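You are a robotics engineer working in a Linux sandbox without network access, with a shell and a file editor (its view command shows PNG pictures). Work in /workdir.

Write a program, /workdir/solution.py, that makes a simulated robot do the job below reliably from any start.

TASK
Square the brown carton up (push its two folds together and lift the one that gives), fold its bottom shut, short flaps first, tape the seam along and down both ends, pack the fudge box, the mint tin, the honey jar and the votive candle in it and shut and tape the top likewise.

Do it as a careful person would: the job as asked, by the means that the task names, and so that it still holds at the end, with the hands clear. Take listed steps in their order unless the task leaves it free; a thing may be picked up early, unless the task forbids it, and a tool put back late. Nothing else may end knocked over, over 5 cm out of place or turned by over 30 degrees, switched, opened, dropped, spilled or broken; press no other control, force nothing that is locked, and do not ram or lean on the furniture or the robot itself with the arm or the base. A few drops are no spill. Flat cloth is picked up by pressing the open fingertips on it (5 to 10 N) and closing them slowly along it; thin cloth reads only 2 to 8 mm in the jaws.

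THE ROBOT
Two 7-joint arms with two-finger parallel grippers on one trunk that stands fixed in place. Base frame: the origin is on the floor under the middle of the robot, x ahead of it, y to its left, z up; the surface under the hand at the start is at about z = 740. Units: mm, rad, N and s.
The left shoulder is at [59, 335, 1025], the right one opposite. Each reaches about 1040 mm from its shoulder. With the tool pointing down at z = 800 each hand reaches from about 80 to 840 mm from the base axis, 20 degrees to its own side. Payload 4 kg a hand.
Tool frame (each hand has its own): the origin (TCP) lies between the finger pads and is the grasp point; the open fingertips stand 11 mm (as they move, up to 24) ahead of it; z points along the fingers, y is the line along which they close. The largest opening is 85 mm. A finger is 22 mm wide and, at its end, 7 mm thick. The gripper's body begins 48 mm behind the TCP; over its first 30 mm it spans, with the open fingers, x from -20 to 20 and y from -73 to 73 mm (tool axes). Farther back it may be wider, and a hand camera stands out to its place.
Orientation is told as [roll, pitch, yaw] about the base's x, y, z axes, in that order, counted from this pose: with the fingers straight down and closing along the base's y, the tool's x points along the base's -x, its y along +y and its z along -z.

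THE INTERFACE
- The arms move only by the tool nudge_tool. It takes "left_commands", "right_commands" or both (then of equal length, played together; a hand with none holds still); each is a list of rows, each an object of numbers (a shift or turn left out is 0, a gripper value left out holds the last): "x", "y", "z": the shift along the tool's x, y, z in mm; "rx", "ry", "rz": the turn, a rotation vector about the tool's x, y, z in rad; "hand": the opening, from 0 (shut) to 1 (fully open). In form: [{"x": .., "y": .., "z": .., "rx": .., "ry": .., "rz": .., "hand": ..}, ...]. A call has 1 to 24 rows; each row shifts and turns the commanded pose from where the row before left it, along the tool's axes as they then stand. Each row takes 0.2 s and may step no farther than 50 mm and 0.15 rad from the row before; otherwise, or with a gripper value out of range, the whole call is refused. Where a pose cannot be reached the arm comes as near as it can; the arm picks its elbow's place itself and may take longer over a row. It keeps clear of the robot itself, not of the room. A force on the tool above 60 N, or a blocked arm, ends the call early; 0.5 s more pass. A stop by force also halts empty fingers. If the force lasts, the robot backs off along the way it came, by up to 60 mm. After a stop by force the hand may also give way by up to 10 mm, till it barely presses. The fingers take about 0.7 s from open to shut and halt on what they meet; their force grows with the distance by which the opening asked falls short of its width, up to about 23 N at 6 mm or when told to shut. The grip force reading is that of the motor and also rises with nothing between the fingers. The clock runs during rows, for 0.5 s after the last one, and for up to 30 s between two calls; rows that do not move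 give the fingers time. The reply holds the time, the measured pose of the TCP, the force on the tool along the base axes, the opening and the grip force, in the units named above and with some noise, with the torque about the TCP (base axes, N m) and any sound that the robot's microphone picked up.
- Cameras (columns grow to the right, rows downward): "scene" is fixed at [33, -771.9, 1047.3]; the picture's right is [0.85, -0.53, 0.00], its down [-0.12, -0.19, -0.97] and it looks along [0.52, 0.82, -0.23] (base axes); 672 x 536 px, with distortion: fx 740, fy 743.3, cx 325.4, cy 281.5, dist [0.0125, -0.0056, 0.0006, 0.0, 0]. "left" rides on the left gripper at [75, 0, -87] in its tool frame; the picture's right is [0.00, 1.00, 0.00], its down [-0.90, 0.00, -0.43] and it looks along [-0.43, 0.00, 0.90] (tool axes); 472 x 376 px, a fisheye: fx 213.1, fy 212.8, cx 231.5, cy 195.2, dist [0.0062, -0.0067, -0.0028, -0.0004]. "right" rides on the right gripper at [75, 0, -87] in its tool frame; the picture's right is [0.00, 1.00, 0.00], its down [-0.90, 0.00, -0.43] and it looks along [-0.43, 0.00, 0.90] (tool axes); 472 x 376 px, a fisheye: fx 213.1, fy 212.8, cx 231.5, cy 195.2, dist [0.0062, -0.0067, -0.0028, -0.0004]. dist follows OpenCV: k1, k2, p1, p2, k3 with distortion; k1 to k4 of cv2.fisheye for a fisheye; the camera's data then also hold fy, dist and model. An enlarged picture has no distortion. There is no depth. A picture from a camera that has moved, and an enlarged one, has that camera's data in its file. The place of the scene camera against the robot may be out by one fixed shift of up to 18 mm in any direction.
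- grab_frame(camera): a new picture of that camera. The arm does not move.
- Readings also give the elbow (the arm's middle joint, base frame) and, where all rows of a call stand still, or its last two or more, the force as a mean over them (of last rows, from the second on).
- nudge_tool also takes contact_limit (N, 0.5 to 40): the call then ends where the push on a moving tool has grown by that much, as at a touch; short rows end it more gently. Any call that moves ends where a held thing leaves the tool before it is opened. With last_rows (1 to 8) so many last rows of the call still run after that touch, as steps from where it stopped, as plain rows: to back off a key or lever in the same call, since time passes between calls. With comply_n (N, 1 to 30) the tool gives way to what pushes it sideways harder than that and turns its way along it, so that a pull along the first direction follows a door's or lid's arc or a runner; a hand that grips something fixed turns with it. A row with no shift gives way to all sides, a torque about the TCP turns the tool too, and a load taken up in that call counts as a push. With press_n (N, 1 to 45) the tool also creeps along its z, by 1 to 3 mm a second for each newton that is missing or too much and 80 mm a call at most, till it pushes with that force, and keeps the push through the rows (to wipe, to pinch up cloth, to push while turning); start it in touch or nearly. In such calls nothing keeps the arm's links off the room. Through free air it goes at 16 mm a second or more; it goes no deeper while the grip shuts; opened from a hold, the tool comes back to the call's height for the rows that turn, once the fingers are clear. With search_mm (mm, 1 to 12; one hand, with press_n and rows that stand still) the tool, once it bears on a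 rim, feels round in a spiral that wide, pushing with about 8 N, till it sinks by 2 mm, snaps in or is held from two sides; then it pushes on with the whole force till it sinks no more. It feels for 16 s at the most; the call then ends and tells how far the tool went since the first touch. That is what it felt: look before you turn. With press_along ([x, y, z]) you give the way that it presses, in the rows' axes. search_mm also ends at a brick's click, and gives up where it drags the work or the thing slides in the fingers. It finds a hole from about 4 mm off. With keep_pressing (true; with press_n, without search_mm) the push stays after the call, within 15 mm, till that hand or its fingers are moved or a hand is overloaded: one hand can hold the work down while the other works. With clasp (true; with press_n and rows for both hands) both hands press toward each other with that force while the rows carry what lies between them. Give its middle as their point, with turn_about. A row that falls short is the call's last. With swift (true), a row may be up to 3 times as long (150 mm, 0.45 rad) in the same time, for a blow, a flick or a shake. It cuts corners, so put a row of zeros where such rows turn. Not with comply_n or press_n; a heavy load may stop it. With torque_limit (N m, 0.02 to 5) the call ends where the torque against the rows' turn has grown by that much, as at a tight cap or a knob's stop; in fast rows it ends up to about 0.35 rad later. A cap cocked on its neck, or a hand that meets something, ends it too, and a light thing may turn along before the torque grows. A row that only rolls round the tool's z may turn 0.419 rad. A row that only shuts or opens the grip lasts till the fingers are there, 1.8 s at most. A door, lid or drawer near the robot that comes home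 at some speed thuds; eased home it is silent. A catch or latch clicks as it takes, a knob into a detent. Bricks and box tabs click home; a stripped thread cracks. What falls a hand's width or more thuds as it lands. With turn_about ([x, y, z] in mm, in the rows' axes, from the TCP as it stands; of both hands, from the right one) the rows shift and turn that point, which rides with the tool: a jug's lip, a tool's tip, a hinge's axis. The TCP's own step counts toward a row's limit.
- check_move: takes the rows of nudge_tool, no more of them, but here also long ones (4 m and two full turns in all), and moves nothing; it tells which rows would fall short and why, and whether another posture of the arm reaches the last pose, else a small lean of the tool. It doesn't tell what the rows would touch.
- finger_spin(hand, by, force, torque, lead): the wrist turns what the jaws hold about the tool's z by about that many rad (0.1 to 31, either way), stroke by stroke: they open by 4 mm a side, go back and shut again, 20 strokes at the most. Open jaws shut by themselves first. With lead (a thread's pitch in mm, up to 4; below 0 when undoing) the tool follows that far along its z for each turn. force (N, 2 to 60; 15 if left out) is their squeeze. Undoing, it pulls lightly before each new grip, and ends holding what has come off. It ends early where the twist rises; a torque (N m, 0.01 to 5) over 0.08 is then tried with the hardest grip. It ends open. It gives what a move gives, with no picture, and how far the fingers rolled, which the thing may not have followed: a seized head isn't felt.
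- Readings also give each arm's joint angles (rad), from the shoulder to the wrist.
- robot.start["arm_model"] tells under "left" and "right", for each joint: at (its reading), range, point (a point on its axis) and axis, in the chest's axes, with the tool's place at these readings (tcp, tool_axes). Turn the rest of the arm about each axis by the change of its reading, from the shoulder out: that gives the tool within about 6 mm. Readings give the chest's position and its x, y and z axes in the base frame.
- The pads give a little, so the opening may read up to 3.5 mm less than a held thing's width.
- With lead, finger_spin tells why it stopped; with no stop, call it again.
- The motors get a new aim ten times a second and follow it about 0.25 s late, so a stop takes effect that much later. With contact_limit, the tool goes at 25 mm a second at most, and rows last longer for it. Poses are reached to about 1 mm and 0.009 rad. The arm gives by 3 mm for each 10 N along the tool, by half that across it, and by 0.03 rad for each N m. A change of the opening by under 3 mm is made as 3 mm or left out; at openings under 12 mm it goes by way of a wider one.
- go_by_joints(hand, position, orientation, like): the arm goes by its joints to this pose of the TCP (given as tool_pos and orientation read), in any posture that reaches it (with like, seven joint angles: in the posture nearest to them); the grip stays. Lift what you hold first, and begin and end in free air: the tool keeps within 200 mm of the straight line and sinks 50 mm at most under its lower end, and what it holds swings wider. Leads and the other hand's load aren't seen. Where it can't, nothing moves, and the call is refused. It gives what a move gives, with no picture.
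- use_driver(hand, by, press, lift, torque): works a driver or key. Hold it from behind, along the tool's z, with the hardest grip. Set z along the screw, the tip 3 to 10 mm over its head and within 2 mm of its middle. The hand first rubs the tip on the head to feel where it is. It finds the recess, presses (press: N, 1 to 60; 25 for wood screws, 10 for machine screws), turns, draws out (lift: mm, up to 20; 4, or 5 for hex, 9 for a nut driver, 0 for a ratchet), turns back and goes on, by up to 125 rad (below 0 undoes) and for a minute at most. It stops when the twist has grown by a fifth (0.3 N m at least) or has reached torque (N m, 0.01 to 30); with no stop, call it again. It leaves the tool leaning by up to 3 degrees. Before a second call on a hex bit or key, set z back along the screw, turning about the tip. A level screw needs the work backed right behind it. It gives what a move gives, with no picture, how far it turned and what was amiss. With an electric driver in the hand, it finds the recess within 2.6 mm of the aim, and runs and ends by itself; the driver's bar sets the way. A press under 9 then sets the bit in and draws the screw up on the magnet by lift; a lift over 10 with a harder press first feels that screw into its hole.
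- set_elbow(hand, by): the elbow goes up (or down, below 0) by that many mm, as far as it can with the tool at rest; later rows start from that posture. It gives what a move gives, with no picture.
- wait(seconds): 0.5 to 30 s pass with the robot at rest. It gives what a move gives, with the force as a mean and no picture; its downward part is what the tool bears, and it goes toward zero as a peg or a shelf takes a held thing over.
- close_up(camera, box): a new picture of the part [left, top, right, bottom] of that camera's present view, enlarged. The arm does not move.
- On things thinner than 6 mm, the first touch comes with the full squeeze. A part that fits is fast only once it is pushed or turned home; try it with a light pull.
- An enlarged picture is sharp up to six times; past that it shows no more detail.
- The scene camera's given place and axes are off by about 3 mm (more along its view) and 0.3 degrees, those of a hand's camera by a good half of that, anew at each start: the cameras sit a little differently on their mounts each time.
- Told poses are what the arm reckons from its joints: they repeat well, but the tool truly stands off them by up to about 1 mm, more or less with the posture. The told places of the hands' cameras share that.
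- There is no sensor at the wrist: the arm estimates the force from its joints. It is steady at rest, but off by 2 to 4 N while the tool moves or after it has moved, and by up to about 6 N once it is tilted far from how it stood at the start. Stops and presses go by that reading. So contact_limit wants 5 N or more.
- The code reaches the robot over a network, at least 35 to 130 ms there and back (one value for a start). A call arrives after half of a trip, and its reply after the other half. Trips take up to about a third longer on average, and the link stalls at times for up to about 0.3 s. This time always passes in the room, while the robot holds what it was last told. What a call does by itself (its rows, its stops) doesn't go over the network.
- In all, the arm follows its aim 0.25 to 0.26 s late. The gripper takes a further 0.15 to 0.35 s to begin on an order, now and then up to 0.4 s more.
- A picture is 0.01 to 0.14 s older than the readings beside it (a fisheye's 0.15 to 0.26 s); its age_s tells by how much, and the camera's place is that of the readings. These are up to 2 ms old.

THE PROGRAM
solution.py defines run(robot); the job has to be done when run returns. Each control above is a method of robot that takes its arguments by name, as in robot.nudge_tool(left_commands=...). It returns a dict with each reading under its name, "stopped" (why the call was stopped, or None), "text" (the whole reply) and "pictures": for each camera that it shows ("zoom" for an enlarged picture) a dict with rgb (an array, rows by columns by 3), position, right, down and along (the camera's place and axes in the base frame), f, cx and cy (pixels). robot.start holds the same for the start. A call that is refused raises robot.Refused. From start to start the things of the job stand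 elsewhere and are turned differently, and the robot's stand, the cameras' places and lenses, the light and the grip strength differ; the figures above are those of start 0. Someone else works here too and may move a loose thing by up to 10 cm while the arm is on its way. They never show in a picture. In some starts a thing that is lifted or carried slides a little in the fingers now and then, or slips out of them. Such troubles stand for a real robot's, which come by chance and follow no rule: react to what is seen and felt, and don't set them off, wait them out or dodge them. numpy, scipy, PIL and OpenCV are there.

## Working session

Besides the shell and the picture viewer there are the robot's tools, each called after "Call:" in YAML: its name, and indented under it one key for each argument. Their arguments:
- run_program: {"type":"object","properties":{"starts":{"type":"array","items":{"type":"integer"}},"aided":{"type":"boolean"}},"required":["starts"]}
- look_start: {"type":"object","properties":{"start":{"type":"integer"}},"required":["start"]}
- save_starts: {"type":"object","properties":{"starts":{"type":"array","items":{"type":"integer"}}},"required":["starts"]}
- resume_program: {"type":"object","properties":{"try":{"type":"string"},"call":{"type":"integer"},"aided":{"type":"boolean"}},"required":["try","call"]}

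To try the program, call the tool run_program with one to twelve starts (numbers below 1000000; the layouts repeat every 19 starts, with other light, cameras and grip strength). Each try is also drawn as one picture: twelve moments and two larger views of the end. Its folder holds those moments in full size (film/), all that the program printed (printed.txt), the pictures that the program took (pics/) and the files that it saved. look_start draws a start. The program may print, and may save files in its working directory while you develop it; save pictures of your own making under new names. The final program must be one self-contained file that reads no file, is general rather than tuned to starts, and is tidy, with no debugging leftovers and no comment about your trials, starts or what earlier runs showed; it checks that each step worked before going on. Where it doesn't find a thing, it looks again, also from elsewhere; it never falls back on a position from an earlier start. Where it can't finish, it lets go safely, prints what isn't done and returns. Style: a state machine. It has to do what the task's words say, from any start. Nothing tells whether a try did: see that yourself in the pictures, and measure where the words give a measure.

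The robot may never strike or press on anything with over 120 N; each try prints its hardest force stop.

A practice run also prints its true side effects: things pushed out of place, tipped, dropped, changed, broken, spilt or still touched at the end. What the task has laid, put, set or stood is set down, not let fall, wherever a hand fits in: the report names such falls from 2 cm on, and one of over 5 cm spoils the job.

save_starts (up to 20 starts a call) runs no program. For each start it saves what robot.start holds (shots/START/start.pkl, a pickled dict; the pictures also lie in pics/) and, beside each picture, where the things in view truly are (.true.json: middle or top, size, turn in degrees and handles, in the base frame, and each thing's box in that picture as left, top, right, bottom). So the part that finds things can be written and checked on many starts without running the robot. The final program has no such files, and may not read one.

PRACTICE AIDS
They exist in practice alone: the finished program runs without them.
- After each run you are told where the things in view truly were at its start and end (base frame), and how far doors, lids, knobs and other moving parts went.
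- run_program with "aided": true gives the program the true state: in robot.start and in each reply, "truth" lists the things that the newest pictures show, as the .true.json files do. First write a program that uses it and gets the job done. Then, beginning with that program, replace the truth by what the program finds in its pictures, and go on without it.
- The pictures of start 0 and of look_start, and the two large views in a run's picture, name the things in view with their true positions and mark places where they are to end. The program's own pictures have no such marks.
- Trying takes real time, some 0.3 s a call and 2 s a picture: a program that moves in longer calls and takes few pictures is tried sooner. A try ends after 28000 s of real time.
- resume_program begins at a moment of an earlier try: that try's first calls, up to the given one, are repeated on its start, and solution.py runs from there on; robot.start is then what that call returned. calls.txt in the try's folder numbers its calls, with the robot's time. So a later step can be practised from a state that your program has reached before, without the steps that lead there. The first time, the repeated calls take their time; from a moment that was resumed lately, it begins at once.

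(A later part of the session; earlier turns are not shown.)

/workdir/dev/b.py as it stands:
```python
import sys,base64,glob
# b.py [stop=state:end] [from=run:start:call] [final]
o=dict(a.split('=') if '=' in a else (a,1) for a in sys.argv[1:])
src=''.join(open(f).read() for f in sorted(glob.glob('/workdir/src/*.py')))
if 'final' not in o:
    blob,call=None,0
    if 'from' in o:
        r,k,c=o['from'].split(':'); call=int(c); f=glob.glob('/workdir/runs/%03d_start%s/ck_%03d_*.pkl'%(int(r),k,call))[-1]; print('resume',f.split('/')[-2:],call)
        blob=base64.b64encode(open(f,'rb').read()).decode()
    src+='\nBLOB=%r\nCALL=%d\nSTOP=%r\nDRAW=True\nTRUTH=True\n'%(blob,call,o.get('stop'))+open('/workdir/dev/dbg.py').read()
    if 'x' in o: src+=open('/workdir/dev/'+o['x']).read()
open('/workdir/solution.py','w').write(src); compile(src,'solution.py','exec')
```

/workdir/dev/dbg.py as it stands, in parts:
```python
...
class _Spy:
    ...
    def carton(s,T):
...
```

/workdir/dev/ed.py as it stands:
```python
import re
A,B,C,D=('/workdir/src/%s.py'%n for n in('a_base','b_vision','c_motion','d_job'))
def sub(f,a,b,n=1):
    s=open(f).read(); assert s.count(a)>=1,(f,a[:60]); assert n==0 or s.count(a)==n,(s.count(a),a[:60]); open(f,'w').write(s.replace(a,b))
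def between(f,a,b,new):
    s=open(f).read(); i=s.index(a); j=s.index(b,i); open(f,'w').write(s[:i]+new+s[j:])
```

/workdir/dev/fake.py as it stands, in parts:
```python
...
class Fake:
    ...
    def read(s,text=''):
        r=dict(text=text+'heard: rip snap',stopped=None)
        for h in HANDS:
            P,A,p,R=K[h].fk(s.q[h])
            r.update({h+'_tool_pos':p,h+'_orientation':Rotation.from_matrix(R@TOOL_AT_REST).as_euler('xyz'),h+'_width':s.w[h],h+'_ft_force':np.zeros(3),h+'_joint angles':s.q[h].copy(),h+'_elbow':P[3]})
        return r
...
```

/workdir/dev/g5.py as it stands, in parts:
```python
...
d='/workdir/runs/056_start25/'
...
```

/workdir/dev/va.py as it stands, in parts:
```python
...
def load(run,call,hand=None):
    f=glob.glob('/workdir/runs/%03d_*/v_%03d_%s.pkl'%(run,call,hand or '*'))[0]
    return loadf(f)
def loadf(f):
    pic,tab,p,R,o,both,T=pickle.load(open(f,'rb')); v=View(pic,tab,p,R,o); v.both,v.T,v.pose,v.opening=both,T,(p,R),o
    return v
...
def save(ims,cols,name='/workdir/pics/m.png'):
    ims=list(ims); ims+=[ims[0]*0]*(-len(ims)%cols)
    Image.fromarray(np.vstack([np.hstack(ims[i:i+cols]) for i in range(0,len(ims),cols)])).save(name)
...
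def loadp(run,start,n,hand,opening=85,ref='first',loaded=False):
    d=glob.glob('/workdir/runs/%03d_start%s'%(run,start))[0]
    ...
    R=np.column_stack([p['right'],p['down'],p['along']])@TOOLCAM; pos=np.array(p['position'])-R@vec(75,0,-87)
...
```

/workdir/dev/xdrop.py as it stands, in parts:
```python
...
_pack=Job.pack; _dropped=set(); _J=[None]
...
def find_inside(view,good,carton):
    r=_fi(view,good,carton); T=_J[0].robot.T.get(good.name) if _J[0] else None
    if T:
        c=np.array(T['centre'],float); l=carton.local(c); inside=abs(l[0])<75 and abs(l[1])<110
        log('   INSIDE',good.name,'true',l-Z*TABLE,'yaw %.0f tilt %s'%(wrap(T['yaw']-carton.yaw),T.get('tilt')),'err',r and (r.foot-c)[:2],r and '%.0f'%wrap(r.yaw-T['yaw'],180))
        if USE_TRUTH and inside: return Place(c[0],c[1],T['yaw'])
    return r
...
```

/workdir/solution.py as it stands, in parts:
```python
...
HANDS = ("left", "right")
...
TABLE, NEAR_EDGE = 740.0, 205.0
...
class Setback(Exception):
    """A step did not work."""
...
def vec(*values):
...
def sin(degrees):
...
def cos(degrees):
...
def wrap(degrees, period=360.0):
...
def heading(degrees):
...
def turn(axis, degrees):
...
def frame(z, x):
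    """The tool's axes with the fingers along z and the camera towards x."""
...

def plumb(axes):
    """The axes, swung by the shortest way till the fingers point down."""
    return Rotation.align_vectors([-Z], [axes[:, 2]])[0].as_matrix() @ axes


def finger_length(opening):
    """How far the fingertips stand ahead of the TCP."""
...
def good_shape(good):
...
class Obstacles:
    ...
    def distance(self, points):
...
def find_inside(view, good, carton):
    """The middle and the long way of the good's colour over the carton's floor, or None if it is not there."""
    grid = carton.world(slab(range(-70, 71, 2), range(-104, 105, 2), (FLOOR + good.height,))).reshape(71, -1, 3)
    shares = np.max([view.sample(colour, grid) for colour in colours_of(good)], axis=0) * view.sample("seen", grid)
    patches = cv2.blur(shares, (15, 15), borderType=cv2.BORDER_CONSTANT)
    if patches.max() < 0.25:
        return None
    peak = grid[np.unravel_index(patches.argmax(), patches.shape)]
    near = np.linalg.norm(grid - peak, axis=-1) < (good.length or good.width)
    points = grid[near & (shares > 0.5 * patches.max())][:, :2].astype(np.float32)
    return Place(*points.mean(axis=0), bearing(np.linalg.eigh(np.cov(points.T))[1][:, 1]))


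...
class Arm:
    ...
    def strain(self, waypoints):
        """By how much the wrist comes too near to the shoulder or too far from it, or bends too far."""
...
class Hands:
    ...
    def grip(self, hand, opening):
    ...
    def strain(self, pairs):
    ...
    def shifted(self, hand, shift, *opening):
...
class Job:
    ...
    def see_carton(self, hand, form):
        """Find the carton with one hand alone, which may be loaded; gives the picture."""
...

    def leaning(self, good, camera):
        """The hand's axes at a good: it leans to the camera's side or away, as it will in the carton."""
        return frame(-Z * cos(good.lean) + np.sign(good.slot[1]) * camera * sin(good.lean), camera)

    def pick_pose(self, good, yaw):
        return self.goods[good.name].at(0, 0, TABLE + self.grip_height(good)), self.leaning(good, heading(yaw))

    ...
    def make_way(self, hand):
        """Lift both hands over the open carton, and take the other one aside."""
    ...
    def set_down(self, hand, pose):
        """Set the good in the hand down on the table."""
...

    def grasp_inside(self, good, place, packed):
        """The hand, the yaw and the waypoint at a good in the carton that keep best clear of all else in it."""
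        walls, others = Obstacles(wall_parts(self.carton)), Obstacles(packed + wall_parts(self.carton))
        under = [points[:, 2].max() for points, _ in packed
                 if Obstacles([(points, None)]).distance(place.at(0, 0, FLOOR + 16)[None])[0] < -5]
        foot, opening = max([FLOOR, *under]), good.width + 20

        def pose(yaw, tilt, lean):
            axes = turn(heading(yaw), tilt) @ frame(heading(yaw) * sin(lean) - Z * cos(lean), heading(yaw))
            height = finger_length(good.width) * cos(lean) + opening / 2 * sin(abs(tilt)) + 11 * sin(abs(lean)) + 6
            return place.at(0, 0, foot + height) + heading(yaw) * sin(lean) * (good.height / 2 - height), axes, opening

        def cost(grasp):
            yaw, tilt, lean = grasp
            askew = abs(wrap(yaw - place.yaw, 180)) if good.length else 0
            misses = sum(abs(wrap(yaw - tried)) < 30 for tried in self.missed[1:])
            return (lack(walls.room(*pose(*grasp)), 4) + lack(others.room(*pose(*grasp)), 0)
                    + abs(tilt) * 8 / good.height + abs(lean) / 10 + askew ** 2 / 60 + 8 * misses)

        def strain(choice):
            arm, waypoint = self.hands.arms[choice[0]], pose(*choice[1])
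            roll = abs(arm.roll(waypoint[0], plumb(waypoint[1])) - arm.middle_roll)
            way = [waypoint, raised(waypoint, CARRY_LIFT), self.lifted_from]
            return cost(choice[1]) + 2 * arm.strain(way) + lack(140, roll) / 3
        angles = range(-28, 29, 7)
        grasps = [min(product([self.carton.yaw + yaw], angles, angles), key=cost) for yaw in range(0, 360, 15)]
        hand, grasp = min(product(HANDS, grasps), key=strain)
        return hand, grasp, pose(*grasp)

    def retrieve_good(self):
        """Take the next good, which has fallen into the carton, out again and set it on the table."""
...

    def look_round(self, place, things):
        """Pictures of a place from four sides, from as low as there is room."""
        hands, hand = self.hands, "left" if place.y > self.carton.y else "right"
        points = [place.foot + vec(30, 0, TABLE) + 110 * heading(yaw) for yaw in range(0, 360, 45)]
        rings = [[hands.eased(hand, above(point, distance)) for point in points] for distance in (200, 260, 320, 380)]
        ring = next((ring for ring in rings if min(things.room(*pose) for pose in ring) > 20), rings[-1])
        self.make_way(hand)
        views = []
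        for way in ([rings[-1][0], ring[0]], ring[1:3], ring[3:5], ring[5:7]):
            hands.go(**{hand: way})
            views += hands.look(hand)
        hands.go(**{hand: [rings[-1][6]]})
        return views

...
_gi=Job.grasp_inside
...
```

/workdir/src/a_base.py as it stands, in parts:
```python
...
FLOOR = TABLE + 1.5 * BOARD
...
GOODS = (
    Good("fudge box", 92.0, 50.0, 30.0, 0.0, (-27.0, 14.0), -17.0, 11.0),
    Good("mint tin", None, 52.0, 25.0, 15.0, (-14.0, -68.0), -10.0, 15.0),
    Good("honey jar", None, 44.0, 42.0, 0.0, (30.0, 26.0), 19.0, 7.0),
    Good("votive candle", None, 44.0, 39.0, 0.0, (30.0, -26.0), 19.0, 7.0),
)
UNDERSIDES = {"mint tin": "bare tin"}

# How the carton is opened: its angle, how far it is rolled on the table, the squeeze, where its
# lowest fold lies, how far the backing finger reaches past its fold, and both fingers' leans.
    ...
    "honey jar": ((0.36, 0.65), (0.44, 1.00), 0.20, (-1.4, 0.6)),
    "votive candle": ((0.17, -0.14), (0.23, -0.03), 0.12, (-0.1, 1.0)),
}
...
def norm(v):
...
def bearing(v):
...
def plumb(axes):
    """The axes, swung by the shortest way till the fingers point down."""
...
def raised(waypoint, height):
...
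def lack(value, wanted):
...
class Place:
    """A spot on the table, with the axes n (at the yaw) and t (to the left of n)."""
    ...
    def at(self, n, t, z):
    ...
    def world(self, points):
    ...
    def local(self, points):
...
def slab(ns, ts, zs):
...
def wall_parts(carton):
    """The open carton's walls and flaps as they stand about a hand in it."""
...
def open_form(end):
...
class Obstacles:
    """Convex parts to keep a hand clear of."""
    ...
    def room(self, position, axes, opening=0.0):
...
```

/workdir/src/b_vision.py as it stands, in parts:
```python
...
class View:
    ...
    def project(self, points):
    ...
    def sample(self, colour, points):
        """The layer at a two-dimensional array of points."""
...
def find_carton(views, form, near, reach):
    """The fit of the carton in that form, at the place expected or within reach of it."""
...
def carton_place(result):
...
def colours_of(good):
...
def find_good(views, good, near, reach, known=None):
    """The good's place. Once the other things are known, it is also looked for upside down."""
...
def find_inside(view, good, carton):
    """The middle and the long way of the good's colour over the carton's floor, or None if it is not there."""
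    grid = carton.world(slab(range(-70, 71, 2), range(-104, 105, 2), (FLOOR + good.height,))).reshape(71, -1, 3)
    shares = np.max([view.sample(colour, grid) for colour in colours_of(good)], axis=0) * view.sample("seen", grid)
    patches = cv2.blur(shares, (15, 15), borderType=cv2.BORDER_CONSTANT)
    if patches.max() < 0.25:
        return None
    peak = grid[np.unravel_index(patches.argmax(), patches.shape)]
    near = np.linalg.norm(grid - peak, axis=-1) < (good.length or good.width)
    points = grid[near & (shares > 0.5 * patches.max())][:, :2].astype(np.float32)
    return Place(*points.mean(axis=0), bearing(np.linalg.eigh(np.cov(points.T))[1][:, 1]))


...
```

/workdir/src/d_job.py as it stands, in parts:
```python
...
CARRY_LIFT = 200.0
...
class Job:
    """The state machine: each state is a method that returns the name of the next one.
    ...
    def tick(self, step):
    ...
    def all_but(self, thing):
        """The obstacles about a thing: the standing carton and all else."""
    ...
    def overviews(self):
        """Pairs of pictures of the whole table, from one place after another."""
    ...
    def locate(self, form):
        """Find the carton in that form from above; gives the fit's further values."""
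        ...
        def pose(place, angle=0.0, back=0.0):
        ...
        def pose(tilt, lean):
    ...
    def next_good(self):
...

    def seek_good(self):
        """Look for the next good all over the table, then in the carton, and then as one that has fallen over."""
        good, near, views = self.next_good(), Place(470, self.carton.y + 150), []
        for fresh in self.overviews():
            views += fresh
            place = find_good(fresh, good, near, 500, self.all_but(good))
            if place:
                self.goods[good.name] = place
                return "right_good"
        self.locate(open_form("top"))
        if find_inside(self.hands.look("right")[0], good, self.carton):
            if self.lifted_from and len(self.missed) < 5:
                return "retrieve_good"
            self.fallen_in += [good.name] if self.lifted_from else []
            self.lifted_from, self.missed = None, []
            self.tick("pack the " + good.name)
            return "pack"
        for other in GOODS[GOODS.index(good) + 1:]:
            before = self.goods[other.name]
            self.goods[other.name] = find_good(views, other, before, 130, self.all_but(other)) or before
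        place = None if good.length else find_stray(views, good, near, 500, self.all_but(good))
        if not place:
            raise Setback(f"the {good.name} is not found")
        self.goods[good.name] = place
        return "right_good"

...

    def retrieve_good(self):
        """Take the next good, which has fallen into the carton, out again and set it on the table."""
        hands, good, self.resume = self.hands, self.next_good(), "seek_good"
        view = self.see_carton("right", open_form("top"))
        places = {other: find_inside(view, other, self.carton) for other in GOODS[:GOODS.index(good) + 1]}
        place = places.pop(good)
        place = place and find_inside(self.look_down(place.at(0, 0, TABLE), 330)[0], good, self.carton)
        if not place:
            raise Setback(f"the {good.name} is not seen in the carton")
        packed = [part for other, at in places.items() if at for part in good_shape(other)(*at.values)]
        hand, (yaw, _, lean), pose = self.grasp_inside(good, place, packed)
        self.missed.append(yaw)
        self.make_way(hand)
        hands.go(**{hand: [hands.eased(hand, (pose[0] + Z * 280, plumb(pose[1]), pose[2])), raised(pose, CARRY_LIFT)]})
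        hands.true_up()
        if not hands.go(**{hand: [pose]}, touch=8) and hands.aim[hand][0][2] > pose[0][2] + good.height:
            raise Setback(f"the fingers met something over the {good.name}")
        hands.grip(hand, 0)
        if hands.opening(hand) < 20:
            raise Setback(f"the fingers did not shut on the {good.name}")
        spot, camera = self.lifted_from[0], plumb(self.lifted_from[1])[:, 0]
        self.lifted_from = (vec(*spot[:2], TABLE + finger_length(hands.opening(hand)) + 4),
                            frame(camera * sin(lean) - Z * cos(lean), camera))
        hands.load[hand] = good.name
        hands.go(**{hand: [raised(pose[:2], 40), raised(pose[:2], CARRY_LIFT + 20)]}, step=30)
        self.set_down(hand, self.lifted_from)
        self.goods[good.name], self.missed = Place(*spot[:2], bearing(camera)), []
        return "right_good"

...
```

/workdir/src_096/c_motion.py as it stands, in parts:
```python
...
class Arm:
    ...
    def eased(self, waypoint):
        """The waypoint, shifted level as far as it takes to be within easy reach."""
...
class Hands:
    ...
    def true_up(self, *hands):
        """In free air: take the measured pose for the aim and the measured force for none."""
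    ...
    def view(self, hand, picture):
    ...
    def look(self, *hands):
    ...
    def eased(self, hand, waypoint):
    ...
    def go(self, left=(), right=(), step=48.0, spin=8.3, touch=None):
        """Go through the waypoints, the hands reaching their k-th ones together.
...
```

```bash
cd /workdir/dev; cat > e99.py <<'E'
from ed import *
between(D,'    def seek_good(self):','        for other in GOODS[GOODS.index(good) + 1:]:','''    def seek_good(self):
        """Look for the next good in the carton, then all over the table, and then as one that has fallen over."""
        good, near, views = self.next_good(), Place(470, self.carton.y + 150), []
        self.locate(open_form("top"))
        if find_inside(self.hands.look("right")[0], good, self.carton):
            if self.lifted_from and len(self.missed) < 6:
                return "retrieve_good"
            self.fallen_in += [good.name] if self.lifted_from else []
            self.lifted_from, self.missed = None, []
            self.tick("pack the " + good.name)
            return "pack"
        for fresh in self.overviews():
            views += fresh
            place = find_good(fresh, good, near, 500, self.all_but(good))
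            if place:
                self.goods[good.name] = place
                return "right_good"
''')
sub(D,'''        hands.go(**{hand: [hands.eased(hand, (pose[0] + Z * 280, plumb(pose[1]), pose[2])), raised(pose, CARRY_LIFT)]})
        hands.true_up()
        if not hands.go(**{hand: [pose]}, touch=8) and''','''        way = self.way_inside(pose)
        hands.go(**{hand: [hands.eased(hand, (pose[0] + Z * 280, plumb(pose[1]), pose[2])), way[0]]})
        hands.true_up()
        if not hands.go(**{hand: way[1:]}, touch=8) and''')
sub(D,'''[raised(pose[:2], 40), raised(pose[:2], CARRY_LIFT + 20)]}, step=30)''','''[waypoint[:2] for waypoint in way[-2::-1]]}, step=30)''')
sub(D,'''    def retrieve_good(self):''','''    def way_inside(self, pose):
        """The waypoints down into the carton to that pose, each shifted as far as it takes to clear the walls."""
        walls, shifts = Obstacles(wall_parts(self.carton)), slab(range(-16, 17, 4), range(-16, 17, 4), (0,))
        way = []
        for lift in range(220, 40, -20):
            choices = [(pose[0] + shift + Z * lift, *pose[1:]) for shift in shifts]
            way.append(min(choices, key=lambda at: lack(walls.room(*at), 10) + norm((at[0] - pose[0])[:2]) / 5))
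        return way + [pose]

    def retrieve_good(self):''')
E
python3 e99.py; python3 - <<'E'
exec(open('/workdir/dev/va.py').read())
import shutil
f=[f for f in sorted(glob.glob('/workdir/runs/098_start195/ck_*_pack.pkl'))][-2]; d=pickle.load(open(f,'rb')); print(f,{k:v for k,v in d.items() if k!='_hands'},d['_hands'])
d['_hands']['table']={h:loadp(97,214,n,h,85,None).reference for h,n in (('left',0),('right',0))}; print(d['_hands'])
d['carton']=('P',(456.,-247.,0.)); d['fallen_in']=[]; d['missed']=[]
pickle.dump(d,open('/workdir/runs/097_start214/ck_302_pack.pkl','wb'))
E
cat > xlog.py <<'E'

_J=[None]; _pk=Job.pack
def _pk2(self): _J[0]=self; return _pk(self)
Job.pack=_pk2
E
sed -n '/^_fi=find_inside/,$p' xdrop.py | sed 's/USE_TRUTH and inside/False/' >> xlog.py; python3 b.py stop=fold_short:top x=xlog.py from=97:214:302
```

```text
/workdir/runs/098_start195/ck_693_pack.pkl {'end': 'top', 'done': ['square the carton up', 'fold the bottom shut', 'tape the bottom', 'turn the carton over', 'pack the fudge box', 'pack the mint tin', 'pack the honey jar'], 'resume': 'pack', 'carton': ('P', (453.94989954457344, -251.20543516298153, -0.965994676274164)), 'station': ('P', (450.0, -250.0, 0.0)), 'leaflet': ('P', (652.0, -209.21710541122638, 10.0)), 'lifted_from': (array([295.73,  19.32, 773.29]), array([[ 0.26,  0.97, -0.03],
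       [ 0.96, -0.26, -0.12],
       [-0.12, -0.  , -0.99]])), 'gun': ('P', (452.1384066728085, -636.321730540485, 5.13997796602034)), 'gun_home': None, 'gun_hang': array([-61.5 ,  18.56,  61.9 ,  44.67]), 'gun_rest': 'flat', 'gun_hold': (array([-70., -17.,   0.]), 42.0), 'goods': {}, 'missed': [75], 'fallen_in': ['honey jar'], 'side': 1, '_state': 'pack'} {'table': {'left': array([-0.05,  0.27,  5.17], dtype=float32), 'right': array([-0.13,  0.29,  5.04], dtype=float32)}, 'load': {'left': None, 'right': None}}
{'table': {'left': array([-0.18,  0.19,  5.13], dtype=float32), 'right': array([-0.13,  0.21,  5.06], dtype=float32)}, 'load': {'left': None, 'right': None}}
resume ['097_start214', 'ck_302_pack.pkl'] 302
```

Call:
resume_program:
  try: "097_start214"
  call: 302
  aided: true

```text
start 214: the program ran to its end; ended at 814 s after 174 calls; force stops 0; side effects: favor candle was dropped, not set down; votive candle was let fall 17 cm into its place; picture: runs/099_start214/film.png
truly, at the start (base frame, mm): brown carton middle [417.0, -267.0, 742.0], turned -86.0 degrees; fudge box middle [464.0, -42.0, 755.0], turned 66.0 degrees; brown carton inside top [372.0, -270.0, 818.0], turned -86.0 degrees; mint tin middle [452.0, 122.0, 752.0], turned -136.0 degrees; honey jar middle [294.0, -90.0, 761.0], turned 102.0 degrees; votive candle middle [295.0, 16.0, 759.0], turned 15.0 degrees; brown carton back wall middle [427.0, -417.0, 751.0], turned to 178.0 degrees (shut 90.0, open 0.0); brown carton right wall middle [430.0, -452.0, 744.0], turned to 2.0 degrees (shut 90.0, open 0.0); brown carton back top flap middle [516.0, -411.0, 751.0], turned to 0.0 degrees (shut 90.0, open 0.0); brown carton right top flap middle [514.0,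 -446.0, 744.0], turned to -0.0 degrees (shut 90.0, open 0.0); brown carton back bottom flap middle [339.0, -423.0, 751.0], turned to 0.0 degrees (shut 90.0, open 0.0); brown carton right bottom flap middle [345.0, -458.0, 744.0], turned to -0.0 degrees (shut 90.0, open 0.0); green tape gun middle [454.0, -636.0, 769.0], turned 5.0 degrees; brown carton left wall middle [414.0, -232.0, 748.0], turned to 2.0 degrees (shut 90.0, open 0.0); brown carton left bottom flap middle [329.0, -238.0, 748.0], turned to 0.0 degrees (shut 90.0, open 0.0); brown carton front top flap middle [505.0, -261.0, 742.0], turned to 0.0 degrees (shut 90.0, open 0.0)
truly, at the end (base frame, mm): brown carton middle [535.0, -248.0, 792.0], turned -91.0 degrees; fudge box middle [423.0, -236.0, 761.0], turned 90.0 degrees; brown carton inside top [458.0, -246.0, 748.0], turned -91.0 degrees; mint tin middle [432.0, -322.0, 760.0], turned -152.0 degrees; honey jar middle [510.0, -217.0, 768.0], turned 103.0 degrees; votive candle middle [497.0, -271.0, 765.0], turned -83.0 degrees; brown carton back top flap middle [382.0, -251.0, 881.0], turned to 1.2 degrees (shut 90.0, open 0.0); brown carton right top flap middle [455.0, -361.0, 877.0], turned to -0.0 degrees (shut 90.0, open 0.0); brown carton left top flap middle [460.0, -137.0, 877.0], turned to -0.0 degrees (shut 90.0, open 0.0); brown carton front top flap middle [535.0, -248.0, 881.0], turned to -0.6 degrees (shut 90.0, open 0.0); brown carton back wall middle [381.0, -251.0, 792.0], turned to 92.5 degrees (shut 90.0, open 0.0); brown carton right wall middle [455.0, -361.0, 792.0], turned to 87.5 degrees (shut 90.0, open 0.0); brown carton left wall middle [460.0, -137.0, 792.0], turned to 87.5 degrees (shut 90.0, open 0.0); brown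 carton back bottom flap middle [419.0, -252.0, 742.0], turned to 90.1 degrees (shut 90.0, open 0.0); brown carton right bottom flap middle [455.0, -323.0, 746.0], turned to 89.9 degrees (shut 90.0, open 0.0); brown carton left bottom flap middle [461.0, -176.0, 746.0], turned to 89.8 degrees (shut 90.0, open 0.0)
truly, parts that move: brown carton back wall turns from 90 (shut) to 0 (open) degrees: 178 at the start, 45 to 178 on the way, 92.5 at the end; brown carton right wall turns from 90 (shut) to 0 (open) degrees: 2 at the start, 2 to 135 on the way, 87.5 at the end; brown carton back top flap turns from 90 (shut) to 0 (open) degrees: 0 at the start, 0 to 1.4 on the way, 1.2 at the end; brown carton right top flap turns from 90 (shut) to 0 (open) degrees: -0 at the start, -0 to -0 on the way, -0 at the end; brown carton back bottom flap turns from 90 (shut) to 0 (open) degrees: 0 at the start, 0 to 90.4 on the way, 90.1 at the end; brown carton right bottom flap turns from 90 (shut) to 0 (open) degrees: -0 at the start, -0 to 152.9 on the way, 89.9 at the end; brown carton left wall turns from 90 (shut) to 0 (open) degrees: 2 at the start, 2 to 135 on the way, 87.5 at the end; brown carton left bottom flap turns from 90 (shut) to 0 (open) degrees: 0 at the start, 0 to 151.8 on the way, 89.8 at the end
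retrieve_good (top): the votive candle slipped out of the left hand
retrieve_good (top): the votive candle is not seen in the carton
right_good (top): the votive candle slipped out of the right hand
Not done: fold the top shut, tape the top
```

```bash
cd /workdir/runs; uptime; grep -E "STATE|GRASP|SETBACK|LAID|MOVED|HELD|TXT|INSIDE votive" 099_start214/log.txt | cut -c1-170 | grep -vE "fudge|mint" | head -60
```

```text
 23:16:19 up 20:27,  0 users,  load average: 0.11, 0.04, 0.01
STATE pack top call 302 carton [ 456. -247.    0.] station [ 450. -250.    0.]
STATE seek_good top call 302 carton [ 456. -247.    0.] station [ 450. -250.    0.]
   INSIDE votive candle true [38.  -8.9 25. ] yaw 70 tilt 90 err [ 3.1 -2.6] 86
STATE retrieve_good top call 307 carton [ 456.2 -247.4   -1.2] station [ 450. -250.    0.]
   INSIDE votive candle true [37.7 -8.9 25. ] yaw 70 tilt 90 err [ 3.  -2.6] 85
   INSIDE votive candle true [37.7 -8.9 25. ] yaw 70 tilt 90 err [ 0.9 -2.8] -88
   GRASP votive candle left yaw 45 tilt -21 lean 14 walls 3 others 1 z 47
    MOVED votive candle [ 494. -257.  765.] [ 495. -260.  765.] yaw 69.0 tilt 90
    MOVED votive candle [ 495. -260.  765.] [ 498. -266.  766.] yaw 63.0 tilt 91
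    HELD votive candle [-3.  -1.2 23.2] tilt 91
    HELD votive candle [-106.9   57.5  234.1] tilt 90
    TXT heard: thud 
    TXT stopped in row 3 (left hand): the held thing left the tool; the commanded pose is now the measured one
SETBACK Setback('the votive candle slipped out of the left hand')
    LAID votive candle None [ 497. -303.  769.] yaw 179.0 tilt 90
STATE seek_good top call 326 carton [ 456.5 -247.2   -1.3] station [ 450. -250.    0.]
   INSIDE votive candle true [ 41.  -54.6  29. ] yaw -180 tilt 90 err [-2.6  3.3] -88
STATE retrieve_good top call 331 carton [ 457.  -247.6   -1.1] station [ 450. -250.    0.]
   INSIDE votive candle true [ 40.9 -54.5  29. ] yaw -180 tilt 90 err [-2.7  3.6] -89
   INSIDE votive candle true [ 40.9 -54.5  29. ] yaw -180 tilt 90 err None None
SETBACK Setback('the votive candle is not seen in the carton')
STATE seek_good top call 341 carton [ 457.2 -247.7   -1.1] station [ 450. -250.    0.]
   INSIDE votive candle true [ 40.8 -54.3  29. ] yaw -180 tilt 90 err [-3.2  4.1] -88
STATE retrieve_good top call 346 carton [ 457.3 -247.9   -1.1] station [ 450. -250.    0.]
   INSIDE votive candle true [ 40.7 -54.4  29. ] yaw -180 tilt 90 err [-3.3  3.6] -87
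   INSIDE votive candle true [ 40.7 -54.4  29. ] yaw -180 tilt 90 err [-4.3  4.3] -87
   GRASP votive candle right yaw 45 tilt -21 lean 14 walls 3 others 1 z 47
    HELD votive candle [ 1.7  0.  20.6] tilt 90
    TXT stopped in row 2 (right hand): the force on the tool changed by as much as was asked; the commanded pose now lies on the row's line, as far along as the tool got
    LAID votive candle None [308.  35. 762.] yaw -152.0 tilt 90
STATE right_good top call 364 carton [ 457.3 -247.9   -1.1] station [ 450. -250.    0.]
    HELD votive candle [-0.   0.1 10.7] tilt 90
    LAID votive candle None [378.  67. 762.] yaw 45.0 tilt 90
    MOVED votive candle [378.  67. 762.] [368.  61. 762.] yaw 45.0 tilt 90
    HELD votive candle [115.5 -25.9 145.8] tilt 90
    TXT stopped in row 7 (right hand): the held thing left the tool; the commanded pose is now the measured one
SETBACK Setback('the votive candle slipped out of the right hand')
    LAID votive candle None [378.  88. 762.] yaw 27.0 tilt 90
STATE pack top call 401 carton [ 457.3 -247.9   -1.1] station [ 450. -250.    0.]
STATE seek_good top call 401 carton [ 457.3 -247.9   -1.1] station [ 450. -250.    0.]
   INSIDE votive candle true [-85.4 333.9  22. ] yaw 28 tilt 90 err None None
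STATE right_good top call 414 carton [ 457.1 -247.4   -1.1] station [ 450. -250.    0.]
    HELD votive candle [ 2.3  0.6 11. ] tilt 90
    LAID votive candle None [367.  54. 762.] yaw -135.0 tilt 90
    MOVED votive candle [367.  54. 762.] [372.  59. 762.] yaw -135.0 tilt 90
    HELD votive candle [ 1.6 -0.7  8.9] tilt 90
    LAID votive candle None [369.  60. 759.] yaw -104.0 tilt 0
STATE pack top call 451 carton [ 457.1 -247.4   -1.1] station [ 450. -250.    0.]
    MOVED votive candle [369.  60. 759.] [366.  62. 760.] yaw -105.0 tilt 0
    HELD votive candle [ 1.  -0.7 13.4] tilt 0
    LAID votive candle None [ 494. -271.  767.] yaw -85.0 tilt 12
    MOVED votive candle [ 494. -271.  767.] [ 497. -271.  765.] yaw -83.0 tilt 6
   INSIDE votive candle true [ 38.4 -22.5  25. ] yaw -82 tilt 6 err [1.7 2.5] -23
STATE pack top call 476 carton [ 459.1 -247.8   -1.1] station [ 450. -250.    0.]
STATE fold_short top call 476 carton [ 459.1 -247.8   -1.1] station [ 450. -250.    0.]
```

```bash
cd /workdir/dev; grep -h "DROP fudge" ../runs/098_start198/log.txt; cat > t99.py <<'E'
exec(open('/workdir/dev/va.py').read())
import re
S=[]
for d in sorted(glob.glob('/workdir/runs/098_start*')):
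    last={}
    for f in sorted(glob.glob(d+'/v_*_right.pkl')):
        pic,tab,p,R,o,both,T=pickle.load(open(f,'rb'))
        if abs(pic['position'][2]-1127.5)>4 or o<80 or not T or 'left wall' not in T or 'right wall' not in T or int(f.split('v_')[-1][:3])<200: continue
        a,b=np.array(T['left wall']['centre'],float),np.array(T['right wall']['centre'],float); c=Place(*((a+b)/2)[:2],bearing(a-b)-90)
        c=Place(c.x,c.y+2.5*0,c.yaw); state={}
        for g in GOODS:
            if g.name in T:
                l=c.local(np.array(T[g.name]['centre'],float))
                if abs(l[0])<75 and abs(l[1])<110: state[g.name]=(l,T[g.name]['tilt'],T[g.name]['yaw'])
        key={k:tuple((v[0]/8).round()) for k,v in state.items()}
        if key!=last: S.append((f,c,state))
        last=key
pickle.dump([(f,c.values,s) for f,c,s in S],open('/tmp/S.pkl','wb')); print(len(S))
ims=[]
for f,c,s in S:
    if any(k in s and 30<s[k][1]<150 for k in('honey jar','votive candle')):
        v=loadf(f); ims.append(cv2.resize(np.clip(v.picture['rgb'][35:165,155:315]*1.6,0,255).astype(np.uint8),None,fx=1.9,fy=1.9,interpolation=cv2.INTER_CUBIC))
print(len(ims)); save(ims[:12],4)
E
python3 t99.py
```

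```text
   DROP fudge box 87
30
12
```

View /workdir/pics/m.png

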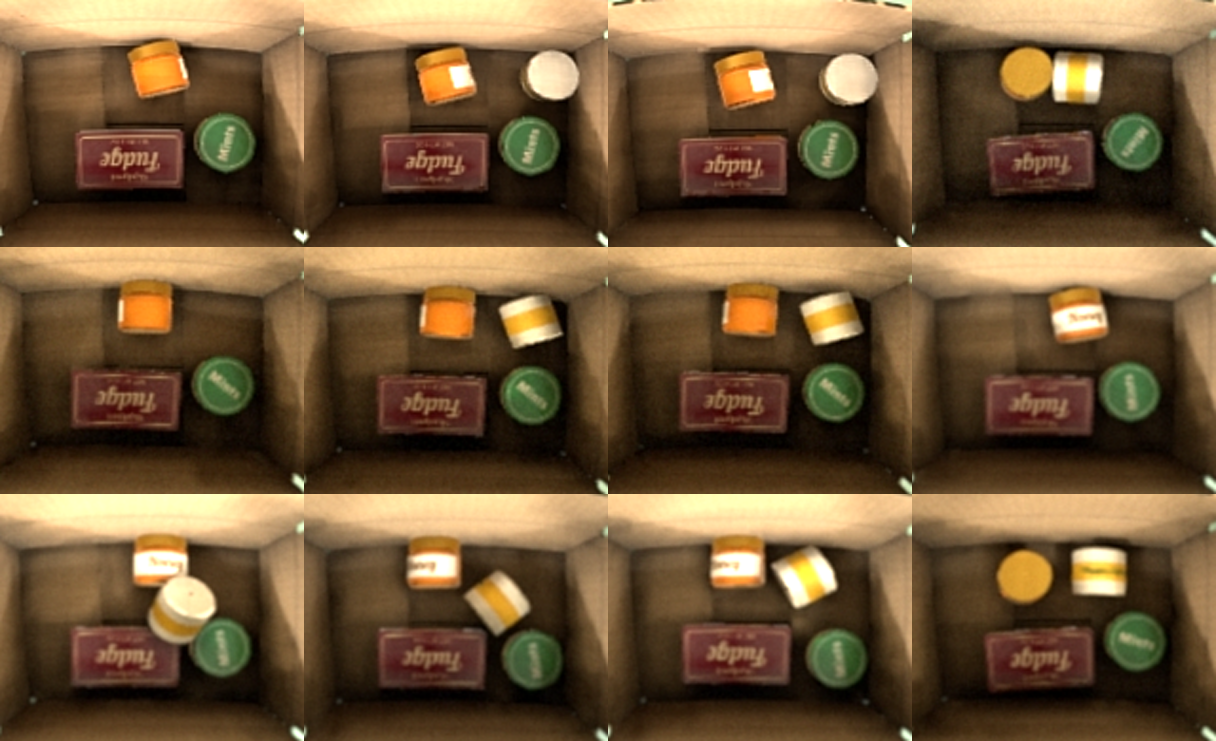

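```bash
cd /workdir/dev; cat > e100.py <<'E'
from ed import *
sub(A,'''UNDERSIDES = {"mint tin": "bare tin"}
''','''UNDERSIDES = {"mint tin": "bare tin"}
FLANKS = {"honey jar": ["honey", "bare tin"], "votive candle": ["bare tin"]}
''')
sub(A,'''    "votive candle": ((0.17''','''    "honey": ((0.62, 0.90), (0.85, 1.40), 0.22, (-0.9, 0.6)),
    "votive candle": ((0.17''')
sub(B,'''    shares = np.max([view.sample(colour, grid) for colour in colours_of(good)], axis=0) * view.sample("seen", grid)
''','''    colours = colours_of(good) + FLANKS.get(good.name, [])
    shares = np.max([view.sample(colour, grid) for colour in colours], axis=0) * view.sample("seen", grid)
''')
E
python3 e100.py; cat > t100.py <<'E'
exec(open('/workdir/dev/va.py').read())
import collections
def peak(view,good,carton):
    grid = carton.world(slab(range(-70, 71, 2), range(-104, 105, 2), (FLOOR + good.height,))).reshape(71, -1, 3)
    shares = np.max([view.sample(c, grid) for c in colours_of(good) + FLANKS.get(good.name, [])], axis=0) * view.sample("seen", grid)
    return cv2.blur(shares, (15, 15), borderType=cv2.BORDER_CONSTANT).max()
R=collections.defaultdict(list)
for f,c,s in pickle.load(open('/tmp/S.pkl','rb')):
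    v=loadf(f); c=Place(*c); r=find_carton([v],open_form('top'),c,100); k=carton_place(r) if r else c
    n=max([i for i,g in enumerate(GOODS) if g.name in s],default=-1)
    if n>=0:
        g=GOODS[n]; l,t,y=s[g.name]; p=find_inside(v,g,k); P=c.world(l)
        R[g.name,'side' if 30<t<150 else 'up'].append('%.2f:%s'%(peak(v,g,k),p and '%.0f'%norm((p.foot-P)[:2])))
        if g.name=='honey jar' and t>30:
            u=v.project(c.world([l+(-6,dy,20) for dy in(-8,0,8)])).round().astype(int); print([v.ratios[b,a] for a,b in u])
for k,v in R.items(): print(k,*v)
# ordinary tries: the good just packed must be seen, the next one must not
pos=collections.defaultdict(list); neg=collections.defaultdict(list)
for d in sorted(glob.glob('/workdir/runs/09[067]_start*')):
    run,k=int(d.split('/')[-1][:3]),d.split('start')[1]
    if any(n in open(d+'/printed.txt').read() for n in('box slipped','tin slipped','jar slipped','candle slipped')): continue
    L=[(int(f.split('/')[-1][:3]),f.split('_')[-1][:-5],json.load(open(f))['position']) for f in sorted(glob.glob(d+'/pics/*_[lr]*.json'))]
    L=[x for x in L if abs(x[2][2]-1128.5)<3.2 and x[0]>150][-9:-1]
    for i,(n,h,p) in list(enumerate(L))[1::2]:
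        v=loadp(run,k,n,h,55); r=find_carton([v],open_form('top'),Place(p[0],p[1]),100)
        if not r: print('no carton',k,n); continue
        pos[GOODS[i//2].name].append((round(float(peak(v,GOODS[i//2],carton_place(r))),2),k,n))
        if i<7: neg[GOODS[i//2+1].name].append((round(float(peak(v,GOODS[i//2+1],carton_place(r))),2),k,n))
for g in pos: print(g,len(pos[g]),'least',sorted(pos[g])[:3],'false',sorted(neg[g])[-3:])
E
python3 t100.py
```

```text
[array([ 0.75,  1.  , -0.53], dtype=float32), array([ 0.73,  0.96, -0.44], dtype=float32), array([ 0.75,  1.08, -0.49], dtype=float32)]
[array([ 0.76,  1.18, -0.49], dtype=float32), array([ 0.76,  1.09, -0.47], dtype=float32), array([ 0.76,  1.12, -0.54], dtype=float32)]
[array([ 0.26, -0.02,  0.14], dtype=float32), array([ 0.28, -0.01,  0.08], dtype=float32), array([ 0.33,  0.05, -0.12], dtype=float32)]
('fudge box', 'up') 0.97:2 0.97:3 0.98:3 0.93:7 0.98:1 0.94:2 0.96:4 0.98:2
('mint tin', 'up') 0.78:5 0.79:3 0.78:4 0.80:1 0.80:4 0.78:4
('honey jar', 'side') 0.98:6 0.95:2 0.69:8
('votive candle', 'up') 0.99:3 0.99:4 1.00:5
('honey jar', 'up') 1.00:2 1.00:2 1.00:1
('votive candle', 'side') 0.36:5 0.33:6 0.32:7 0.59:18 0.45:65 0.49:48 0.35:4
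fudge box 33 least [(0.87, '207', 235), (0.89, '195', 234), (0.91, '194', 243)] false []
mint tin 33 least [(0.7, '210', 261), (0.72, '190', 265), (0.72, '206', 258)] false [(0.0, '213', 258), (0.0, '215', 226), (0.01, '192', 335)]
honey jar 33 least [(1.0, '179', 294), (1.0, '180', 296), (1.0, '181', 303)] false [(0.05, '211', 388), (0.06, '188', 303), (0.06, '199', 263)]
votive candle 33 least [(0.77, '191', 319), (0.87, '201', 311), (0.92, '198', 323)] false [(0.02, '201', 284), (0.02, '204', 287), (0.02, '213', 311)]
```

```bash
cd /workdir/dev; cat > e101.py <<'E'
from ed import *
sub(B,'if patches.max() < 0.25:','if patches.max() < 0.2:')
sub(A,'def plumb(axes):','''def leaning(camera, lean):
    """The tool's axes with the camera towards that side, and the fingers off the vertical by lean towards it."""
    return frame(camera * sin(lean) - Z * cos(lean), camera)


def plumb(axes):''')
between(D,'    def leaning(self, good, camera):','    def pick_pose','''    def axes_at(self, good, camera):
        """The hand's axes at a good: it leans to the camera's side or away, as it will in the carton."""
        return leaning(camera, np.sign(good.slot[1]) * good.lean)

''')
sub(D,'self.leaning(good,','self.axes_at(good,',0)
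between(D,'    def grasp_inside(self','    def way_inside','''    def grasp_inside(self, good, place, packed):
        """The hand, its (yaw, tilt, lean) and its waypoint at a good in the carton, with the most room there."""
        walls, things = Obstacles(wall_parts(self.carton)), Obstacles(wall_parts(self.carton) + packed)
        foot = max([FLOOR] + [points[:, 2].max() for points, _ in packed
                              if Obstacles([(points, None)]).distance(place.at(0, 0, FLOOR + 10)[None])[0] < -5])
        opening = good.width + 20

        def pose(yaw, tilt, lean):
            height = finger_length(opening) + opening / 2 * sin(abs(tilt))
            return (place.at(0, 0, foot + height) + heading(yaw) * sin(lean) * (good.height / 2 - height),
                    turn(heading(yaw), tilt) @ leaning(heading(yaw), lean), opening)

        def cost(angles):
            yaw, tilt, lean = angles
            askew = wrap(yaw - place.yaw, 180) if good.length else 0
            misses = sum(abs(wrap(yaw - tried)) < 30 for tried in self.missed[1:])
            return (lack(walls.room(*pose(*angles)), 4) + lack(things.room(*pose(*angles)), 0)
                    + 10 * abs(tilt) / good.height + abs(lean) / 10 + askew ** 2 / 60 + 8 * misses)

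        def effort(grasp):
            arm, waypoint = self.hands.arms[grasp[0]], pose(*grasp[1])
            roll = abs(arm.roll(waypoint[0], plumb(waypoint[1])) - arm.middle_roll)
            way = [waypoint, raised(waypoint, CARRY_LIFT), self.lifted_from]
            return cost(grasp[1]) + 2 * arm.strain(way) + lack(140, roll) / 3
        slants = range(-28, 29, 7)
        best = [min(product([self.carton.yaw + yaw], slants, slants), key=cost) for yaw in range(0, 360, 15)]
        hand, angles = min(product(HANDS, best), key=effort)
        return hand, angles, pose(*angles)

''')
between(D,'    def retrieve_good(self):','    def look_round','''    def retrieve_good(self):
        """Take the next good, which has fallen into the carton, out again and set it down where it stood."""
        hands, good, self.resume = self.hands, self.next_good(), "seek_good"
        view = self.see_carton("right", open_form("top"))
        *places, place = (find_inside(view, other, self.carton) for other in GOODS[:GOODS.index(good) + 1])
        if not place:
            raise Setback(f"the {good.name} is not seen in the carton")
        packed = [part for other, at in zip(GOODS, places) if at for part in good_shape(other)(*at.values)]
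        hand, (yaw, _, lean), pose = self.grasp_inside(good, place, packed)
        way = self.way_inside(pose)
        self.missed.append(yaw)
        self.make_way(hand)
        hands.go(**{hand: [hands.eased(hand, (pose[0] + Z * 280, plumb(pose[1]), pose[2])), way[0]]})
        hands.true_up()
        if not hands.go(**{hand: way[1:]}, touch=8) and hands.aim[hand][0][2] > pose[0][2] + good.height / 2 + 5:
            raise Setback(f"the fingers met something over the {good.name}")
        hands.go(**{hand: [hands.shifted(hand, 5 * Z)]})
        hands.grip(hand, 0)
        if hands.opening(hand) < 20:
            raise Setback(f"the fingers did not shut on the {good.name}")
        spot = Place(*self.lifted_from[0][:2], bearing(self.lifted_from[1][:, 0]))
        hands.load[hand], self.missed = good.name, self.missed[:1]
        self.lifted_from = spot.at(0, 0, TABLE + finger_length(hands.opening(hand)) + 4), leaning(spot.n, lean)
        hands.go(**{hand: [waypoint[:2] for waypoint in way[-2::-1]]}, step=30)
        self.set_down(hand, self.lifted_from)
        self.goods[good.name], self.missed = spot, []
        return "right_good"

''')
E
python3 e101.py; python3 b.py stop=fold_short:top x=xlog.py from=97:214:302;  python3 - <<'E'
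import pickle,glob,time
exec(open('/workdir/solution.py').read())
class R: pass
r=R(); r.start=pickle.load(open('/workdir/shots/1000/start.pkl','rb'))
j=Job(r); j.carton=Place(456,-247,0); j.missed=[0]; j.lifted_from=(vec(300,20,770),frame(-Z,Y))
for g,n,t,y in ((0,-20,10,80),(1,-10,-65,0),(2,45,-13,0),(2,50,20,0),(3,41,-11,0),(3,45,-87,0),(3,46,-69,0),(3,-25,10,0)):
    packed=[p for o in GOODS[:g] for p in good_shape(o)(*j.carton.at(*o.slot,0)[:2],90)]
    t0=time.time(); h,a,p=_gi(j,GOODS[g],Place(*j.carton.at(n,t,0)[:2],y),packed); w=j.way_inside(p); W=Obstacles(wall_parts(j.carton))
    print(GOODS[g].name,n,t,h,a,'walls %.0f'%W.room(*p),'others %.0f'%(Obstacles(packed).room(*p) if packed else 99),'z %.0f'%(p[0][2]-TABLE),' '.join('%.0f(%.0f,%.0f)'%(W.room(*x),*(x[0]-p[0])[:2]) for x in w[2:-1]),'%.1fs'%(time.time()-t0))
E
```

```text
resume ['097_start214', 'ck_302_pack.pkl'] 302
fudge box -20 10 right (255.0, -14, 0) walls 0 others 99 z 30 26(0,0) 11(4,0) 11(4,0) 10(4,0) 6(0,0) 6(4,0) 6(4,0) 0.4s
mint tin -10 -65 right (75.0, 0, -21) walls 2 others 3 z 21 16(0,0) 13(0,0) 13(4,0) 11(4,0) 4(4,0) 4(4,0) 4(4,0) 0.4s
honey jar 45 -13 right (150.0, 0, -14) walls -5 others 6 z 23 8(0,0) 11(-12,0) 11(-12,0) 11(-12,0) 6(-8,0) 6(-8,0) 3(-8,0) 0.4s
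honey jar 50 20 right (150.0, -7, -14) walls -6 others 13 z 27 16(0,0) 11(-16,0) 11(-16,0) 11(-16,0) 3(-8,0) 3(-8,0) 3(-8,0) 0.4s
votive candle 41 -11 right (150.0, 0, -14) walls -6 others -7 z 23 12(-8,0) 12(-8,0) 12(-8,0) 12(-8,0) 6(-4,0) 6(-4,0) 3(-4,0) 0.5s
votive candle 45 -87 right (60.0, -28, 0) walls -11 others -7 z 38 26(0,0) 20(0,0) 5(-16,12) 5(-16,12) 5(-16,12) 5(-16,12) 2(-16,12) 0.4s
votive candle 46 -69 left (150.0, 14, -21) walls -5 others 11 z 31 10(-8,0) 10(-8,12) 11(-12,12) 6(-8,8) 5(-4,8) 5(-4,8) 5(-4,8) 0.5s
votive candle -25 10 right (330.0, 0, -7) walls 2 others 0 z 48 33(0,0) 21(0,0) 19(0,0) 15(0,0) 15(0,0) 8(0,0) 6(-4,0) 0.4s
```

Call:
resume_program:
  try: "097_start214"
  call: 302
  aided: true

```text
start 214: the program ran to its end; ended at 682 s after 83 calls; force stops 0; side effects: favor candle was dropped, not set down; votive candle was let fall 17 cm into its place; picture: runs/100_start214/film.png
truly, at the start (base frame, mm): brown carton middle [417.0, -267.0, 742.0], turned -86.0 degrees; fudge box middle [464.0, -42.0, 755.0], turned 66.0 degrees; brown carton inside top [372.0, -270.0, 818.0], turned -86.0 degrees; mint tin middle [452.0, 122.0, 752.0], turned -136.0 degrees; honey jar middle [294.0, -90.0, 761.0], turned 102.0 degrees; votive candle middle [295.0, 16.0, 759.0], turned 15.0 degrees; brown carton back wall middle [427.0, -417.0, 751.0], turned to 178.0 degrees (shut 90.0, open 0.0); brown carton right wall middle [430.0, -452.0, 744.0], turned to 2.0 degrees (shut 90.0, open 0.0); brown carton back top flap middle [516.0, -411.0, 751.0], turned to 0.0 degrees (shut 90.0, open 0.0); brown carton right top flap middle [514.0, -446.0, 744.0], turned to -0.0 degrees (shut 90.0, open 0.0); brown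 carton back bottom flap middle [339.0, -423.0, 751.0], turned to 0.0 degrees (shut 90.0, open 0.0); brown carton right bottom flap middle [345.0, -458.0, 744.0], turned to -0.0 degrees (shut 90.0, open 0.0); green tape gun middle [454.0, -636.0, 769.0], turned 5.0 degrees; brown carton left wall middle [414.0, -232.0, 748.0], turned to 2.0 degrees (shut 90.0, open 0.0); brown carton left bottom flap middle [329.0, -238.0, 748.0], turned to 0.0 degrees (shut 90.0, open 0.0); brown carton front top flap middle [505.0, -261.0, 742.0], turned to 0.0 degrees (shut 90.0, open 0.0)
truly, at the end (base frame, mm): brown carton middle [538.0, -247.0, 792.0], turned -90.0 degrees; fudge box middle [427.0, -239.0, 761.0], turned 92.0 degrees; brown carton inside top [462.0, -248.0, 748.0], turned -90.0 degrees; mint tin middle [439.0, -325.0, 760.0], turned -150.0 degrees; honey jar middle [513.0, -218.0, 768.0], turned 102.0 degrees; votive candle middle [503.0, -273.0, 765.0], turned -118.0 degrees; brown carton back top flap middle [386.0, -255.0, 881.0], turned to 1.2 degrees (shut 90.0, open 0.0); brown carton left top flap middle [461.0, -139.0, 877.0], turned to -0.0 degrees (shut 90.0, open 0.0); brown carton right top flap middle [463.0, -363.0, 877.0], turned to -0.0 degrees (shut 90.0, open 0.0); brown carton front top flap middle [539.0, -247.0, 881.0], turned to -0.6 degrees (shut 90.0, open 0.0); brown carton back wall middle [385.0, -255.0, 792.0], turned to 92.5 degrees (shut 90.0, open 0.0); brown carton left wall middle [461.0, -139.0, 792.0], turned to 87.5 degrees (shut 90.0, open 0.0); brown carton right wall middle [462.0, -363.0, 792.0], turned to 87.5 degrees (shut 90.0, open 0.0); brown carton back bottom flap middle [423.0, -254.0, 742.0], turned to 90.1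 degrees (shut 90.0, open 0.0); brown carton left bottom flap middle [463.0, -177.0, 746.0], turned to 89.9 degrees (shut 90.0, open 0.0); brown carton right bottom flap middle [461.0, -325.0, 746.0], turned to 89.9 degrees (shut 90.0, open 0.0)
truly, parts that move: brown carton back wall turns from 90 (shut) to 0 (open) degrees: 178 at the start, 92.5 to 178 on the way, 92.5 at the end; brown carton right wall turns from 90 (shut) to 0 (open) degrees: 2 at the start, 2 to 87.5 on the way, 87.5 at the end; brown carton back top flap turns from 90 (shut) to 0 (open) degrees: 0 at the start, 0 to 1.2 on the way, 1.2 at the end; brown carton right top flap turns from 90 (shut) to 0 (open) degrees: -0 at the start, -0 to -0 on the way, -0 at the end; brown carton back bottom flap turns from 90 (shut) to 0 (open) degrees: 0 at the start, 0 to 90.2 on the way, 90.1 at the end; brown carton right bottom flap turns from 90 (shut) to 0 (open) degrees: -0 at the start, -0 to 89.9 on the way, 89.9 at the end; brown carton left wall turns from 90 (shut) to 0 (open) degrees: 2 at the start, 2 to 87.5 on the way, 87.5 at the end; brown carton left bottom flap turns from 90 (shut) to 0 (open) degrees: 0 at the start, 0 to 89.9 on the way, 89.9 at the end
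Not done: fold the top shut, tape the top
```

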